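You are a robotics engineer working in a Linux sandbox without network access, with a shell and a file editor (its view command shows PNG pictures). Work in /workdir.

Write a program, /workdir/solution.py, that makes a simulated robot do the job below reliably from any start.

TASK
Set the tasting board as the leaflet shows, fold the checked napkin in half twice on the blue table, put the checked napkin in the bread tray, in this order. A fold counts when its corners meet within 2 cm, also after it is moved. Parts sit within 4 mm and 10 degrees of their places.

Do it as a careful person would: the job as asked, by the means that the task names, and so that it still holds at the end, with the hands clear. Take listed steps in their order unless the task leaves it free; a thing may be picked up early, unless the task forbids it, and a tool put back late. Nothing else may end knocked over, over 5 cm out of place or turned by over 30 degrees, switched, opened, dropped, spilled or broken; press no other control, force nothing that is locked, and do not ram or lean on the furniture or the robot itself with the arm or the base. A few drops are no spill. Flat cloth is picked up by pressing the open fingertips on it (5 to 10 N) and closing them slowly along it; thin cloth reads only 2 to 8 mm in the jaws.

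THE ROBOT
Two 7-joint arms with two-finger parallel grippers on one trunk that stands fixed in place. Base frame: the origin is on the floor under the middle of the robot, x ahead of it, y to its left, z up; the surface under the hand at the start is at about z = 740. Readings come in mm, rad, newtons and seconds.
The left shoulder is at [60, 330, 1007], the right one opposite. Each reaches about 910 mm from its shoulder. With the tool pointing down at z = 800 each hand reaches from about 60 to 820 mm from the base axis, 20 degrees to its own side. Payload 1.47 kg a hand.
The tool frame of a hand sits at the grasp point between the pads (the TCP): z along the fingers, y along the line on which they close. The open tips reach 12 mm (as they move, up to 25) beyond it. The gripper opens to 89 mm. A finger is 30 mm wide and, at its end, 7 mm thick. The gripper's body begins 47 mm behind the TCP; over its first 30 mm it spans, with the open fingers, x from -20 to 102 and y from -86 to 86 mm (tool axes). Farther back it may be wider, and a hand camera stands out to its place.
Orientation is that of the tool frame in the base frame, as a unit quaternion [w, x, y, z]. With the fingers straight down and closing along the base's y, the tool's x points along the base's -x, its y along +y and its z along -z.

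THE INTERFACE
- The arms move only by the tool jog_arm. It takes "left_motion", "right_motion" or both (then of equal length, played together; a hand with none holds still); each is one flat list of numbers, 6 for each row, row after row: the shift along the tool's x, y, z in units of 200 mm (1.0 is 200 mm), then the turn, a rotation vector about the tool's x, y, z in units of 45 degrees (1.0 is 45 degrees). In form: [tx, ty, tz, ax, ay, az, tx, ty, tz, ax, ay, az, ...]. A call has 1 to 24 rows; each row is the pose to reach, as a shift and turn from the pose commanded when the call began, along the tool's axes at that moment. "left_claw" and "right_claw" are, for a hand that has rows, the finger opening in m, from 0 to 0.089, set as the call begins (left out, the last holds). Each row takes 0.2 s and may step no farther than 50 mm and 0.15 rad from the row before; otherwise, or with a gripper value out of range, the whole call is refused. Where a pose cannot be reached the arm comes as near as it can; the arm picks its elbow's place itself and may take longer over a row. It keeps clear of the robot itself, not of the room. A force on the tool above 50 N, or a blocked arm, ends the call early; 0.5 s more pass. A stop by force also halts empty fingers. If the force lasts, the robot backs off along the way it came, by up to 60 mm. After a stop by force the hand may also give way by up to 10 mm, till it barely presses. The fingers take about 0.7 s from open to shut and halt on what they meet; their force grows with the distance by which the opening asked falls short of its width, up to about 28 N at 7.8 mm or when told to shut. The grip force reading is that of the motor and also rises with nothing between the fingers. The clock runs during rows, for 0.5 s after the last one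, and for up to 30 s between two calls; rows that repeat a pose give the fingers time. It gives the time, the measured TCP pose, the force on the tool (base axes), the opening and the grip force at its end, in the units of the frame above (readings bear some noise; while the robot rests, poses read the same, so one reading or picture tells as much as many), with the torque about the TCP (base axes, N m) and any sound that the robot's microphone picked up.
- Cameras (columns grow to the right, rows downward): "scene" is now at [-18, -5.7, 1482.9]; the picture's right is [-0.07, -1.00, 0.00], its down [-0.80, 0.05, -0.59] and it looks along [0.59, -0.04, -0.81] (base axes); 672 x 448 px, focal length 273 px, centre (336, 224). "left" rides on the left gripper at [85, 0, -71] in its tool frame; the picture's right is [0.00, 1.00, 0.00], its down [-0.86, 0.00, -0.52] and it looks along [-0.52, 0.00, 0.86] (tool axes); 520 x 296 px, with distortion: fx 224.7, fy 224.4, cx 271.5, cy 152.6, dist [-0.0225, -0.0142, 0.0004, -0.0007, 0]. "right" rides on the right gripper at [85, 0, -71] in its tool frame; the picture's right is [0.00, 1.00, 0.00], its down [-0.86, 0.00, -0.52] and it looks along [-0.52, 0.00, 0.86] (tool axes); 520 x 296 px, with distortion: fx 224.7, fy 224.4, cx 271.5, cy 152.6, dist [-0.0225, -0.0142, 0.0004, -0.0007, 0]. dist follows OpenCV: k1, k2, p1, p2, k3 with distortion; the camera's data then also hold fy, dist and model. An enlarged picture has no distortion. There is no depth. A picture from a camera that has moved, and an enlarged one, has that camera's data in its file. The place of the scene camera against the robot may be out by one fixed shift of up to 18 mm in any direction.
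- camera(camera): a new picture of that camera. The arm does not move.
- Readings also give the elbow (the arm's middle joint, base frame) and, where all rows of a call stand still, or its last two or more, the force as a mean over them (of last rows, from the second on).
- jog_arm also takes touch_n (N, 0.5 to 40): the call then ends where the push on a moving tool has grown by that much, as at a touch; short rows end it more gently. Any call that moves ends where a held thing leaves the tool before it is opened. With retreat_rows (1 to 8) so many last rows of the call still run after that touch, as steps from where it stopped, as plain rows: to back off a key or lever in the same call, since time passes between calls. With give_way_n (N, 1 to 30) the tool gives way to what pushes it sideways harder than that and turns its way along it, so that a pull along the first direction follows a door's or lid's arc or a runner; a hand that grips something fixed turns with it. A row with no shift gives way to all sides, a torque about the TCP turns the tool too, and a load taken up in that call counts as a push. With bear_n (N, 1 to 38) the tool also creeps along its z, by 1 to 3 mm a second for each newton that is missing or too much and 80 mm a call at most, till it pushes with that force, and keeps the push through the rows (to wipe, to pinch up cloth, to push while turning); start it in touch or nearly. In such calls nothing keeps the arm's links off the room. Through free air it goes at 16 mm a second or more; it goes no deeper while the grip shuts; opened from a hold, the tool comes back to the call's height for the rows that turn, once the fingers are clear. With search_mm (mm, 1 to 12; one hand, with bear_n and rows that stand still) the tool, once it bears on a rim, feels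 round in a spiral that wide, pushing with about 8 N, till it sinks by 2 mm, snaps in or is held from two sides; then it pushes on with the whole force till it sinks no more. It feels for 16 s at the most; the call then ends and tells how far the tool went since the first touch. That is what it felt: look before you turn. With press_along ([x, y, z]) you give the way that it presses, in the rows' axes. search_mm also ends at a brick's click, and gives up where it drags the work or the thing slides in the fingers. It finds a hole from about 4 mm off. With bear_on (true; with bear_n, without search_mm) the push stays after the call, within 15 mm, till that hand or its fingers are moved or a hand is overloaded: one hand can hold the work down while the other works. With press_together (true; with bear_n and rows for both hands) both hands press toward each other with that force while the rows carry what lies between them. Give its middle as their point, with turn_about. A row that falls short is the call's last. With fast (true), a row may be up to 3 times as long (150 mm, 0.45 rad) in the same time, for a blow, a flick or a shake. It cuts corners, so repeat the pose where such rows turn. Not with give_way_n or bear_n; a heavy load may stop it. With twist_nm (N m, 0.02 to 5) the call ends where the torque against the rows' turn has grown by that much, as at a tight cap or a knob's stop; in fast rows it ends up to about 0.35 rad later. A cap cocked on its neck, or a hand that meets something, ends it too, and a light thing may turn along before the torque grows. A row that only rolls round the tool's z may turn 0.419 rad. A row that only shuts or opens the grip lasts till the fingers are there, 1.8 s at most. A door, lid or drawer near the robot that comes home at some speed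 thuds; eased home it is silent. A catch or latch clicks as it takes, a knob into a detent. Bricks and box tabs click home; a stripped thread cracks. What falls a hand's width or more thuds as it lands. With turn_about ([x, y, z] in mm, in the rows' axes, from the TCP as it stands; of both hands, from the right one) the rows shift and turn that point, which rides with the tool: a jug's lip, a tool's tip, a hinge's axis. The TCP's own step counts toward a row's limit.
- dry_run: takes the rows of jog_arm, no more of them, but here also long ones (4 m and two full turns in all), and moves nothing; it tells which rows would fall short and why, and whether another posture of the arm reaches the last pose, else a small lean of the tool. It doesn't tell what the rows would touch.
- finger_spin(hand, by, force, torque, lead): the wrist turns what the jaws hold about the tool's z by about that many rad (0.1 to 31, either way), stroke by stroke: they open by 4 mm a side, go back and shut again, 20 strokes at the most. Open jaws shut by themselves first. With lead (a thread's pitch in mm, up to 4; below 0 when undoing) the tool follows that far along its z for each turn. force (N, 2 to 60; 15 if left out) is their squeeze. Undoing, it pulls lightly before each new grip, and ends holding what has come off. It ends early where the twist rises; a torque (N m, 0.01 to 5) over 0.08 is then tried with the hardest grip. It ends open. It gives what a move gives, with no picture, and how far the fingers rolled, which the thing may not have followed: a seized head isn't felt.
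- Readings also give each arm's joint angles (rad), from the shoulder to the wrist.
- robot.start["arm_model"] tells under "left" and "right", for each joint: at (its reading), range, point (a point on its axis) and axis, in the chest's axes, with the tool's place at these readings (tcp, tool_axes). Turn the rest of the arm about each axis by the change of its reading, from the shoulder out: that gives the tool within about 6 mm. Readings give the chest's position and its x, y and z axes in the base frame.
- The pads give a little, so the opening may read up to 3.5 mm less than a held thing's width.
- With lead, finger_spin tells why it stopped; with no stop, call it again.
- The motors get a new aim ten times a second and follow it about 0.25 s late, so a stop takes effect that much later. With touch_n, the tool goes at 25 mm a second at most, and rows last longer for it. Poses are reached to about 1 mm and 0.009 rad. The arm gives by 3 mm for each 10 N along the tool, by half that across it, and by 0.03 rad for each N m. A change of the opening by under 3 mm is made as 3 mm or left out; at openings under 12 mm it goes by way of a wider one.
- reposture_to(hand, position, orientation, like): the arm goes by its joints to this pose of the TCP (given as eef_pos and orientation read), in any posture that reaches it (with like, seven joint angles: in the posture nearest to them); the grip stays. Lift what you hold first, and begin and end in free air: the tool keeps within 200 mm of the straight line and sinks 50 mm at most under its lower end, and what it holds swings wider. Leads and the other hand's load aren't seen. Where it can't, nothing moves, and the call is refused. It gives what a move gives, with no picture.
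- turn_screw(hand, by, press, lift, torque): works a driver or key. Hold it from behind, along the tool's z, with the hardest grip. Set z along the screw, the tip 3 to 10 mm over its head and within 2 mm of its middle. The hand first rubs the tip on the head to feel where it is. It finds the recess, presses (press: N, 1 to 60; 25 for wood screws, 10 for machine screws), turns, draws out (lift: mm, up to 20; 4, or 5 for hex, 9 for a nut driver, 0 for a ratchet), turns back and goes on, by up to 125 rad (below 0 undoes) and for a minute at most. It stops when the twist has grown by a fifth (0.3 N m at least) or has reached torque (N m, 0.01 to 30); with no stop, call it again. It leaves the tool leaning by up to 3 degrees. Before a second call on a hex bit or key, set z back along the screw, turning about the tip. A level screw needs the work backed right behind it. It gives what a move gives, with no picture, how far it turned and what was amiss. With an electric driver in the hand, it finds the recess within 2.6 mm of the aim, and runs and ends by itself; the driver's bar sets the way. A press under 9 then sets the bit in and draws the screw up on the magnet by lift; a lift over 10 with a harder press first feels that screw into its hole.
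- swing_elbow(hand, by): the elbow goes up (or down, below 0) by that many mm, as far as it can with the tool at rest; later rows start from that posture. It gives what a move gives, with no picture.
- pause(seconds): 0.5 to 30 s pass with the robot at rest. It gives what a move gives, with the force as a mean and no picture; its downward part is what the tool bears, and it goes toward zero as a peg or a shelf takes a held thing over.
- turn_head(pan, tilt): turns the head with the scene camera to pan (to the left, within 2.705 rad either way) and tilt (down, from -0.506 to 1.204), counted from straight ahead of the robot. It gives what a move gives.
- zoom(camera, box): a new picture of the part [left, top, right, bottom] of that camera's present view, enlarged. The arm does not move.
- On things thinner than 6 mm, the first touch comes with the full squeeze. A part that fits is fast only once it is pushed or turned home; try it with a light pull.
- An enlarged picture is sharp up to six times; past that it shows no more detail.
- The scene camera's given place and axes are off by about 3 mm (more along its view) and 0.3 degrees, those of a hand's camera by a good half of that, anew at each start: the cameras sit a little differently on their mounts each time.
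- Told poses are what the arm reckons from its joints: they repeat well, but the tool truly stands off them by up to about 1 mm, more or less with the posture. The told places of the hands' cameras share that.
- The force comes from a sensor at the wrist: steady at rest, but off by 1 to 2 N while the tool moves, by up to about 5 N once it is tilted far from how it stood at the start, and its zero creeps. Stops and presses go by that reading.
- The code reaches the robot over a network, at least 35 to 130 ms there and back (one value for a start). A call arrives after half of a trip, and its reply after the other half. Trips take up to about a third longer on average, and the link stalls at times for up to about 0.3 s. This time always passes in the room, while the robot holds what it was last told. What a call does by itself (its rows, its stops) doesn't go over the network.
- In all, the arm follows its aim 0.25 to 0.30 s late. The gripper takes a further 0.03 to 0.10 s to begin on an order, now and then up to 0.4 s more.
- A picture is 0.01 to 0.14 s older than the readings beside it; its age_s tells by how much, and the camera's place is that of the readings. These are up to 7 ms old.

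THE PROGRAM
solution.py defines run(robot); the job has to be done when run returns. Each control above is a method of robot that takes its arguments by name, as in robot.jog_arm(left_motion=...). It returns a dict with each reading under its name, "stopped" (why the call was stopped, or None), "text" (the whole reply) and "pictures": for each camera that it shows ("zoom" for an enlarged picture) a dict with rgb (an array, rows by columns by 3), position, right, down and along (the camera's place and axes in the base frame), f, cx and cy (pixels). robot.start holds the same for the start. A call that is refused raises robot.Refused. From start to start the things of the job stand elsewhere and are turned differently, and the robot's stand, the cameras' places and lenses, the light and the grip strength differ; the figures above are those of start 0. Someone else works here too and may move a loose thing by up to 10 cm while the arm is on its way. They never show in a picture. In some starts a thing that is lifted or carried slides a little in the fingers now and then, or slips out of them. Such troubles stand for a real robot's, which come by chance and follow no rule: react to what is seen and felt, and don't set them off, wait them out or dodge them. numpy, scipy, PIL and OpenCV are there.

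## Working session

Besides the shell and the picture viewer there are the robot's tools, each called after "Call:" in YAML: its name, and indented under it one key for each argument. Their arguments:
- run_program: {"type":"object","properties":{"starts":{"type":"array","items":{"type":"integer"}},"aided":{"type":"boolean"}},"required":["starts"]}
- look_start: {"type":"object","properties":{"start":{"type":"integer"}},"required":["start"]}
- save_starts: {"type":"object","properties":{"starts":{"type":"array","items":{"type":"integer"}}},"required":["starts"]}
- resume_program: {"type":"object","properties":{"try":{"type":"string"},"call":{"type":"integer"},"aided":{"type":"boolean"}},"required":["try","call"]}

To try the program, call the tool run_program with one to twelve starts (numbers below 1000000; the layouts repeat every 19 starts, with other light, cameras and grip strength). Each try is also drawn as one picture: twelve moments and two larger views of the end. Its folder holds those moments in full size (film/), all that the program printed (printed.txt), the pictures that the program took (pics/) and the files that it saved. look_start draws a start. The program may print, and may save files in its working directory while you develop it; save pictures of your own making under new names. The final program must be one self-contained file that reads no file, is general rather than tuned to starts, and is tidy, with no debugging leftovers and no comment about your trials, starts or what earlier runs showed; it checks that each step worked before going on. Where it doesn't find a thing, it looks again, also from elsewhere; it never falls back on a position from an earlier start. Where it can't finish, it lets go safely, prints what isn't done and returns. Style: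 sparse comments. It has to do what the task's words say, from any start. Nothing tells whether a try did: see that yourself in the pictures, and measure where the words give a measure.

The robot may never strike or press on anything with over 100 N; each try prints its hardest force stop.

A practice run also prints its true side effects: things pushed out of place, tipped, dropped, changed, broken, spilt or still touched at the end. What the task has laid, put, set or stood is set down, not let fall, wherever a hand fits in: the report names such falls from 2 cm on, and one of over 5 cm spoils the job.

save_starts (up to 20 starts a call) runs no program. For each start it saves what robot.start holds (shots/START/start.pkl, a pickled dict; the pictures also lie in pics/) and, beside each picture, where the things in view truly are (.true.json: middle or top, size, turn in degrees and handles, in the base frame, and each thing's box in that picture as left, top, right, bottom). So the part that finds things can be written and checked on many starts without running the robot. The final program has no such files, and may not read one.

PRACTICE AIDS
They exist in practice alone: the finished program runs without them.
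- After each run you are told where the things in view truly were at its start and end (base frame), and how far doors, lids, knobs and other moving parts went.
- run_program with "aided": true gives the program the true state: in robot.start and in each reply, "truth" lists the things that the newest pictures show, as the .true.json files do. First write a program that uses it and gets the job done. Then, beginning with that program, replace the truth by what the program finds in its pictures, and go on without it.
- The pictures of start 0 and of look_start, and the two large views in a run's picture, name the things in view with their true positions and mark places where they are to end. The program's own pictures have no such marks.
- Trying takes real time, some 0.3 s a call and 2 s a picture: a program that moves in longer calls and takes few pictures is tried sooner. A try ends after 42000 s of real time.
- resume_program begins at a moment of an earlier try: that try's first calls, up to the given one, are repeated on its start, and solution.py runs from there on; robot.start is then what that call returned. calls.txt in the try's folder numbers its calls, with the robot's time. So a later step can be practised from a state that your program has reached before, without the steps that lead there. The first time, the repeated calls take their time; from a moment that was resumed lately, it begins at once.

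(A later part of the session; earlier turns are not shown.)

```bash
cd /workdir && cat src/napkin.py src/main.py && cat dev/m_t.py && cat dev/m_hand3.py
```

```text
# ---------------------------------------------------------------- folding the napkin

BITE = 35.0


class Strip:
    """The once-folded napkin: u counts from its near end, v from its open edge to the crease."""

    def __init__(self, middle, angle=PI / 4):
        self.middle, self.angle = middle, angle
        self.along, self.across = heading(angle), heading(angle - PI / 2)

    def point(self, u, v, z=0.0):
        return self.middle + (u - NAPKIN / 2) * self.along + (v - NAPKIN / 4) * self.across + z * UP

    def hold(self, hand, p, degrees, lean):
        """The pose with the shut fingertips at p, turned by so many degrees against the strip."""
        return within_reach(hand, p, self.angle + math.radians(degrees), SHUT, lean)


def place_for_strip(view, napkin):
    """A free stretch of table on which both arms reach the once-folded napkin."""
    points = grid(CLOTH * UP, X, span(100, 1000, 4), Y, span(-600, 600, 4))
    rgb = view.sample(points)
    table = table_top(rgb)
    cloth = ndimage.binary_dilation(napkin.covers(points), iterations=3)
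    free = ndimage.binary_closing(is_table(rgb) | cloth, iterations=2) | ~ndimage.binary_erosion(table, iterations=6)
    strips = Strip(grid(CLOTH * UP, X, span(440, 620, 5), Y, span(-160, 160, 5)).reshape(-1, 3))

    def room(mask, vs):
        inside = 4 * (ndimage.distance_transform_edt(mask) - ndimage.distance_transform_edt(~mask))
        covered = np.array([strips.point(u, v) for u in span(0, 375, 15) for v in vs])
        index = np.moveaxis((covered - points[0, 0])[..., :2] / 4, -1, 0)
        return ndimage.map_coordinates(inside, index, order=1, mode="nearest").min(0)

    cramped = np.maximum(25 - room(table, [-5, 185]), 0) + np.maximum(25 - room(free, span(-45, 195, 15)), 0)
    stretch = sum(np.maximum(apart(strips.point(u, 150), SHOULDERS[h]) - reach, 0)
                  for h, u, reach in ((R, 352, 760), (L, 210, 645), (L, 210, 660)))
    return Strip(strips.middle[np.argmin(3 * cramped + stretch + apart(strips.middle, [520, -20]) / 5)])


def pinch(arms, goals, gaps, drift=np.zeros(3)):
    """Presses the open fingertips on the cloth and closes them along it, gap by gap. Returns the poses then.

    With `drift` the hand moves along, a step ahead of the jaws, so that the finger on that side stays put.
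    """
    def pressing(way):
        now = {}
        for h, P in goals.items():
            down = axes(P)[:, 2]
            now[h] = shifted(P, drift * way + down * (arms.tcp(h)[2] - P[2]) / down[2])
        return now

    arms.touch_down(goals)
    arms.move(pressing(0), rest=3, bear_n=7)
    for gap in gaps:
        way = (gaps[0] - max(gap - 4, 3)) / 2
        arms.play({h: [P] for h, P in pressing(way).items()}, {h: gap for h in goals}, bear_n=7)
    arms.grip({h: 0 for h in goals}, rest=0)
    base = pressing(way)
    arms.move({h: shifted(P, 12 * UP) for h, P in base.items()})
    check_hold(arms, goals)
    return base


def check_hold(arms, hands):
    if not all(arms.holds(h) for h in hands):
        raise Failed("the napkin is not in the fingers")


def let_go(arms, hands):
    arms.grip({h: 24 for h in hands}, rest=2)
    arms.shift_by(hands, 100 * UP)


def pinch_fold(arms, hand, spot, inward, yaw):
    """Pinches a folded edge against a finger that stays put on the cloth. Returns the pose and the way inward."""
    def over(p, turn=0.0):
        return fingertips_at(p, min(yaw + turn, 2 * PI + bearing(p - SHOULDERS[hand])), opening)

    spot, toward_camera, opening = at_height(spot, CLOTH + 6), -heading(yaw), BITE + 9
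    arms.follow({hand: [over(spot + 120 * UP), over(spot + 60 * UP)]}, {hand: opening}, rest=2)
    close = Cloth(arms.look(hand), spot, 110, 0.5)
    ends = [close.edge(spot + s * toward_camera, -inward, 30) for s in (-5, 55)]
    turn = wrap(bearing(ends[1] - ends[0]) - bearing(toward_camera))
    inward = heading(bearing(inward) + turn)
    goal = over(at_height(ends[0] + 5 * toward_camera + (BITE - opening / 2) * inward, CLOTH + 1), turn)
    return pinch(arms, {hand: goal}, [*np.arange(opening, 5, -4), 0], inward)[hand], inward


def middle_line(arms, napkin):
    """Poses for pinching the open napkin at both ends of its middle line, measured by the hands' cameras."""
    middle, angle, size = napkin.frame()
    ahead, left = heading(angle), heading(angle + PI / 2)
    outward, inward_yaw = {L: left, R: -left}, {L: PI / 2, R: 1.5 * PI}
    arms.move({h: pose(at_height(middle + o * (size[1] / 2 - 10), 890), inward_yaw[h] + angle)
               for h, o in outward.items()}, {L: OPEN, R: OPEN}, rest=2)
    seen, corners, spots, sign = [], [], {}, None
    for h, o in outward.items():
        arms.calibrate_hand(h)
        side = Cloth(arms.look(h), middle + o * size[1] / 2, 250)
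        seen += [napkin.corner(o + ahead), napkin.corner(o - ahead)]
        corners += [side.corner(o + ahead), side.corner(o - ahead)]
        spots[h], sign = side.check_line(side.edge(np.mean(corners[-2:], 0), o) - 20.5 * o, ahead, sign)
    if apart(seen, corners).max() > 22:
        raise Failed("the napkin is not where it was")
    turn = bearing(spots[L] - spots[R]) - PI / 2
    goals = {h: fingertips_at(p, inward_yaw[h] + turn, 40) for h, p in spots.items()}
    arms.move({h: shifted(P, 45 * UP) for h, P in goals.items()}, {L: 40, R: 40}, rest=1)
    for h, o in outward.items():
        close, edge = Cloth(arms.look(h), spots[h], 70, 0.5), spots[h] + 20.5 * o
        if apart([close.edge(edge, o, 10), close.check_line(spots[h], ahead, sign)[0]], [edge, spots[h]]).max() > 4:
            raise Failed("the napkin is not where it was")
    arms.calibrate_scene(napkin.view, seen, corners)
    return goals


def first_fold(arms):
    """Lifts the napkin by its middle line, turns it and lays it down doubled; the right hand keeps hold."""
    arms.park(yaws={L: PI / 2, R: 1.5 * PI})
    napkin = find_napkin(arms, folds=0)
    strip = place_for_strip(arms.look("scene"), napkin)
    base = pinch(arms, middle_line(arms, napkin), [40, 14, 0])
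    centre, turn = (base[L][:3] + base[R][:3]) / 2, strip.angle - base[L][3]
    way = [(centre + t * (strip.point(180, -67) - centre), t, 197) for t in np.linspace(0, 1, 6)]
    way += [(strip.point(180, v), 1, z) for v, z in ((-42, 168), (9, 122), (60, 71), (103, 34), (137, 14), (158, 10))]
    routes = {h: [] for h in HANDS}
    for (p, share, z), (h, P) in itertools.product(way, base.items()):
        tips = p + Rotation.from_rotvec(share * turn * UP).apply(P[:3] - centre)
        routes[h].append(within_reach(h, at_height(tips, P[2] - SHUT + z), P[3] + share * turn, SHUT))
    arms.follow(routes, step=20)
    let_go(arms, [L])
    return strip


def take_open_corner(arms, strip):
    """Stands the strip's near end on edge with the right hand, so that the left can grip both layers by their faces."""
    def raised(u, v, share):
        return foot + Rotation.from_rotvec(-share * PI / 2 * hinge).apply(strip.point(u, v) - foot)

    foot, hinge, left = strip.point(10, 0), heading(strip.angle - PI / 4), heading(strip.angle + PI / 4)
    raising = [strip.hold(R, raised(20, 158, t) + 10 * (1 - t) * UP, 180 - 45 * t, -0.6 * t * hinge)
               for t in span(0, 1, 0.25)]
    arms.follow({R: raising[1:]}, step=15, rest=2)
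    goal = strip.hold(L, raised(36, 57, 1) + 7 * left, 135, hinge)
    before = shifted(goal, -55 * axes(goal)[:, 2])
    approach = [pose(at_height(before[:3] + 40 * hinge + 190 * left, 900), goal[3]),
                shifted(before, 40 * left + 50 * UP), before]
    arms.follow({L: approach[:2]}, {L: 85})
    arms.last = arms.robot.swing_elbow(hand=L, by=300)
    arms.move({L: before})
    arms.move({L: goal}, step=15, rest=1)
    for opening in (60, 40, 20, 0, 0):
        arms.grip({L: opening}, rest=0)
    try:
        check_hold(arms, HANDS)
    except Failed:
        arms.grip({L: 60})
        arms.follow({L: approach[::-1]})
        arms.follow({R: raising[::-1]}, step=15)
        raise


def flip(arms, strip):
    """Carries the strip's near end over onto its far end, by the crease and by the open corner."""
    crease = [(130, 146, 120, 90, 0.55), (200, 151, 125, 65, 0.45), (280, 150, 95, 40, 0.25),
              (339, 149, 45, 28, 0.05), (354, 149, 14, 25, 0)]
    corner = [(110, 55, 100, 0.3, 0), (200, 55, 125, 0.33, 0), (275, 54, 95, 0.4, 0.15),
              (330, 53, 45, 0.45, 0.25), (346, 53, 18, 0.45, 0.25)]
    along, across = strip.along, strip.across
    arms.follow({R: [strip.hold(R, strip.point(*p), turn, -lean * across) for *p, turn, lean in crease],
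                 L: [strip.hold(L, strip.point(*p), 90, lean * across - back * along) for *p, lean, back in corner]},
                step=20)
    arms.grip({R: 24}, rest=1)  # first, or the taut cloth pulls the corners aside
    arms.grip({L: 16}, rest=1)
    out = -arms.tool(L)[:, 2]
    away = {R: (25 * UP, 70 * UP - 20 * along, 130 * UP - 120 * along),
            L: (25 * out + 10 * along, 70 * out + 20 * along, 150 * out - 40 * across)}
    arms.follow({h: [shifted(arms.pose(h), step) for step in away[h]] for h in HANDS}, step=15)


def second_fold(arms, strip):
    """Folds the strip in half, taking hold of its crease again if it has slipped. Returns how it is turned."""
    arms.park([L] if arms.holds(R) else HANDS)
    seen = Strip(*find_napkin(arms, 1, strip.angle).frame(strip.angle)[:2])
    if not arms.holds(R) or apart(seen.middle, strip.middle) > 20:
        strip = Strip(seen.point(175, 92), seen.angle)
        let_go(arms, [R])
        pinch_fold(arms, R, strip.point(20, 176), -strip.across, strip.angle + PI)
    take_open_corner(arms, strip)
    flip(arms, strip)
    arms.park()
    return find_napkin(arms, 2, strip.angle).frame(strip.angle)[1]


def fold_napkin(arms):
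    """Folds the napkin twice. Returns the bearing from its second fold to its loose ends."""
    strip = attempt(arms, lambda _: first_fold(arms))
    return attempt(arms, lambda _: second_fold(arms, strip), 3)


# ---------------------------------------------------------------- putting the napkin in the tray

TRAY_SIZE, TRAY_RIM = (255.0, 255.0), 770.0
OFF_MIDDLE, TRAIL, SLANT = 45.0, 86.0, 0.66


class Tray:
    """The bread tray; `way` is the direction across it that points most to the left."""

    def __init__(self, view):
        centre, angle = find_block(view, TRAY_SIZE, TRAY_RIM, "tray")
        marks, steps = np.array(outline_marks(view, centre, angle, TRAY_SIZE)), span(-19.5, 19.5)
        p, n = (Rotation.from_rotvec(angle * UP).apply(marks[:, i]) for i in (0, 1))
        r, _, b = channels(view.sample(centre + p[:, None] + steps[:, None] * n[:, None]))
        *shift, turn = robust_solve(np.c_[n[:, :2], np.cross(p, n)[:, 2]], (r > 0.9 * b).sum(1) - 22, 4)[0]
        self.view, self.centre = view, centre + [*shift, 0]
        self.way = heading(wrap(angle + turn, PI / 2, PI / 2))
        self.side = np.cross(UP, self.way)

    def distance(self, p):
        """How far p is outside the tray's outline."""
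        return np.abs((p - self.centre) @ np.c_[self.way, self.side]).max(-1) - TRAY_SIZE[0] / 2

    def holds(self, napkin):
        """Whether all of the napkin is seen through the tray's opening."""
        return np.mean(self.distance(napkin.view.at_height(napkin.points, TRAY_RIM)) < 4) > 0.995

    def shift(self, view):
        """How far the tray has moved, by what the arm does not hide of it."""
        points = grid(self.centre - 15 * UP, X, span(-300, 300, 2), Y, span(-300, 300, 2))
        shape = hull(largest(is_wood(self.view.sample(points)) & (self.distance(points) < 20)))[50:-50, 50:-50]
        rgb = view.sample(points)
        now = ndimage.binary_opening(is_wood(rgb), iterations=5).astype(np.float32) - is_table(rgb)
        shifts = grid(np.zeros(3), X, span(-100, 100, 2), Y, span(-100, 100, 2))
        match = cv2.matchTemplate(now, shape.astype(np.float32), cv2.TM_CCORR) - 5 * apart(shifts, [0, 0])
        return shifts.reshape(-1, 3)[match.argmax()]


def tow(start, outward, tray):
    """Poses that draw the napkin clear of the tray, round in a curve and over the rim, and square it inside.

    `outward` is the bearing that its held edge faces. Held off the middle, it trails at a slant and turns
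    late; the hand does the same, or it would fan the layers out. The curve ends before the rim, since a
    crease that is pushed sideways there rolls up. The hand rises most at the rim: the corner that hangs
    from it would push the tray along.
    """
    way = heading(bearing(tray.way) + 0.05)
    turn = late = outward + SLANT
    middle, yaw, route = start[:3] - TRAIL * heading(turn), start[3] - turn, [shifted(start, 12 * UP)]
    for _ in range(300):
        rest = tray.centre - 21 * tray.side - middle
        ahead, aside = rest @ way, rest @ np.cross(UP, way)
        if ahead < 2:
            break
        steer = math.atan2(aside, max(35, 0.2 * ahead)) if ahead > 35 else 0.45
        cramped = heading(turn) @ way < -0.6 and tray.distance(middle) < 220
        if not cramped or apart(route[-1], SHOULDERS[L]) > 660:
            turn += np.clip(bearing(way) + steer - turn, -0.2, 0.08)
        late += (turn - late) / 4
        middle = middle + 5 * heading(turn)
        hand = middle + TRAIL * heading(turn)
        lift = np.interp(tray.distance(hand), [-70, -20, 35, 100], [44, 58, 58, 20])
        route.append(pose(at_height(hand, start[2] + np.interp(ahead, [5, 50], [19, lift])), yaw + late))
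    return route[::-2][::-1]


def draw_in(arms, route, tray):
    """Follows the route. Where the napkin catches on the rim and pushes the tray, it is lifted free."""
    rim, over = (max(1, int(np.argmax([tray.distance(P[:3]) < d for P in route]))) for d in (75, -15))
    arms.follow({L: route[:rim]}, step=8)
    check_hold(arms, [L])
    if np.linalg.norm(tray.shift(arms.look("scene"))) > 20:
        raise Failed("the tray is not where it was")
    arms.follow({L: route[rim - 1:over]}, step=8)
    pushed = tray.shift(arms.look("scene"))
    higher = 25 * UP * (np.linalg.norm(pushed) > 5)
    rest = [shifted(P, pushed + higher * 0.85 ** i) for i, P in enumerate(route[over:])]
    arms.follow({L: [shifted(route[over - 1], higher)] + rest}, step=8)


def put_in_tray(arms, angle):
    """Takes the folded napkin by its second fold and draws it, low, into the tray."""
    def look():
        arms.park(yaws={L: 1.5 * PI})
        tray, napkin = arms.find(Tray, L, [430]), find_napkin(arms, 2, angle)
        return tray, napkin, tray.holds(napkin)

    def carry(_):
        nonlocal angle
        tray, napkin, done = look()
        if done:
            return
        middle, angle, size = napkin.frame(angle)
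        spot = middle - heading(angle) * size[0] / 2 + heading(angle - PI / 2) * OFF_MIDDLE
        base, inward = pinch_fold(arms, L, spot, heading(angle), angle + 1.5 * PI)
        try:
            draw_in(arms, tow(base, bearing(inward) + PI, tray), tray)
        finally:
            angle += arms.pose(L)[3] - base[3]
        let_go(arms, [L])
        if not look()[2]:
            raise Failed("the napkin does not lie in the tray")

    attempt(arms, carry)


# ---------------------------------------------------------------- the job

def run(robot):
    arms = Arms(robot)
    to_do = ["set the tasting board", "fold the napkin", "put the napkin in the tray"]
    try:
        arms.park([L])
        set_board(arms)
        to_do.pop(0)
        angle = fold_napkin(arms)
        to_do.pop(0)
        put_in_tray(arms, angle)
    except (Failed, robot.Refused) as problem:
        print(f"Stopped: {problem}. Not done: {', '.join(to_do)}.")
        with contextlib.suppress(Failed, robot.Refused):
            make_safe(arms)
            arms.park()


_ff=fit_flat_card
def fit_flat_card(v,f,c):
    r=_ff(v,f,c); print('face',f.mean(0)[:2].round(),len(f),r and round(math.degrees(r[1]))); return r
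def resumed_arms(robot):
    arms=Arms(Logged(Resumed(robot)))
    arms.yaw[R]=wrist_yaw(arms.pose(R)[3],arms.tcp(R))
    rise(arms); arms.move({R:pose([470,-420,1030],PI)},{R:89},rest=3)
    for c in ('scene',R): arms.gain[c]=colour_gain(robot.camera(camera=c)['pictures'][c]['rgb'])
    arms.calibrate_hand(R); return arms
def run(robot):
    arms=resumed_arms(robot)
    arms.park([R],{R:1.5*PI}); t=truth(robot,'beer tasting board')
    board=Board(at_height(t['centre'],BOARD_TOP),math.radians(t['yaw']))
    seen=Survey(arms,board); arms.calibrate_scene(seen.view,seen.board.wells+seen.board.slots,board.wells+board.slots)
    k=int(open('/tmp/card_k').read())
    try: attempt(arms, lambda failures: place_card(arms, Survey(arms,board), k, failures+1), 3); arms.park([R]); print('DONE')
    except Failed as e: print('FAILED',e)

def take_open_corner(arms, strip, V):
    def raised(u, v, share):
        return foot + Rotation.from_rotvec(-share * PI / 2 * hinge).apply(strip.point(u, v) - foot)
    foot, hinge, left = strip.point(10, 0), heading(strip.angle - PI / 4), heading(strip.angle + PI / 4)
    def tell(t): print(t,str(np.round((corners(arms.robot)[[1,2]]-foot)).astype(int).tolist()).replace(' ',''),end=' ')
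    tell('flat')
    sh=V.get('share',1)
    raising = [strip.hold(R, raised(20, 158, sh*t) + 10 * (1 - t) * UP + t*(V.get('up',0)*UP+V.get('h',0)*hinge), 180 - 45 * t, -V.get('rlean',0.6) * t * hinge)
               for t in span(0, 1, 0.25)]
    arms.follow({R: raising[1:]}, step=15, rest=2)
    goal = strip.hold(L, raised(*V.get('G',(31, 52)), 1) + V.get('side',7) * left, 135, hinge)
    wide = shifted(goal, V.get('wide',0)*left)
    before = shifted(wide, -55 * axes(goal)[:, 2])
    approach = [pose(at_height(before[:3] + 40 * hinge + 190 * left, 900), goal[3]),
                shifted(before, 40 * left + 50 * UP), before]
    arms.follow({L: approach[:2]}, {L: V.get('open',85)})
    arms.last = arms.robot.swing_elbow(hand=L, by=300)
    arms.move({L: before})
    arms.move({L: wide}, step=15, rest=1); arms.look(L)
    for opening in (60, 40, 20, 0, 0):
        arms.grip({L: opening}, rest=0)
    arms.look(L); tell('shut'); print('w',arms.width(L),arms.width(R))
def flip(arms, strip, V):
    """Carries the strip's near end over onto its far end, by the crease and by the open corner."""
    crease = [(130, 146, 120, 90, 0.55), (200, 151, 125, 65, 0.45), (280, 150, 95, 40, 0.25),
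              (339, 149, 45, 28, 0.05), (354, 149, 14, 25, 0)]
    corner = [(110, 49, 100, 0.3, 0), (200, 49, 125, 0.33, 0), (280, 48, 95, 0.4, 0.15),
              (338, 47, 45, 0.45, 0.25), (354, 47, 18, 0.45, 0.25)]
    G=V.get('G',(31,52)); corner=[(u-V['du']*w,v+V['dv'],*r) for w,(u,v,*r) in zip((0,0,.6,1,1),corner)]
    crease=[(u-V['ru']*w,*r) for w,(u,*r) in zip((0,0,.6,1,1),crease)]
    along, across = strip.along, strip.across
    arms.follow({R: [strip.hold(R, strip.point(*p), turn, -lean * across) for *p, turn, lean in crease],
                 L: [strip.hold(L, strip.point(*p), 90, lean * across - back * along) for *p, lean, back in corner]},
                step=20)
    print('landed w',arms.width(L),arms.width(R),arms.force(L),arms.force(R)); arms.look(L)
    arms.grip({R: 24}, rest=1)  # first, or the taut cloth pulls the corners aside
    arms.grip({L: 16}, rest=1)
    out = -arms.tool(L)[:, 2]
    away = {R: (25 * UP, 70 * UP - 20 * along, 130 * UP - 120 * along),
            L: (25 * out + 10 * along, 70 * out + 20 * along, 150 * out - 40 * across)}
    arms.follow({h: [shifted(arms.pose(h), step) for step in away[h]] for h in HANDS}, step=15)


def offs(robot,s,tag):
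    C=corners(robot)[[1,2,0,3]]; I=lambda v:np.round(v).astype(int).tolist(); D=(C[:3]-C[3])@np.c_[s.along,s.across,UP]
    print(tag,str(I(D.T)).replace(' ',''),'C1-C2',I(D[0]-D[1]),'=',round(max(np.linalg.norm(p-q) for p in C for q in C)),end=' ')
def run(robot):
    V=eval(open('/tmp/variants').read()); v=V[variant(len(V))]; print(v)
    robot=Resumed(robot); arms=Arms(robot); arms.asked[R]=0; arms.yaw[R]=1.25*PI
    s=Strip(np.zeros(3)); tip=arms.tcp(R)+SHUT*arms.tool(R)[:,2]
    strip=Strip(at_height(5*np.round((tip-s.point(20,158))/5),741)); print(strip.middle)
    take_open_corner(arms,strip,v); flip(arms,strip,v); arms.park(); offs(robot,strip,'FOLD'); find_napkin(arms,2,strip.angle)
```

```bash
cd /workdir; ls runs 2>/dev/null | tail -8; ls | head -60
```

```text
216_start306
216_start307
216_start308
216_start309
216_start310
217_start283
218_start302
219_start283
__pycache__
dev
final_candidate1.py
final_candidate10.py
final_candidate2.py
final_candidate3.py
final_candidate4.py
final_candidate5.py
final_candidate6.py
final_candidate7.py
final_candidate8.py
final_candidate9.py
mk.sh
mkc.sh
mkf.sh
pics
runs
shots
solution.py
src
src_bak12
src_bak13
src_bak14
src_bak15
src_bak16
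src_bak17
src_bak18
src_bak19
src_bak20
src_bak21
src_bak22
src_bak23
src_bak24
src_bak25
src_bak26
start0
```

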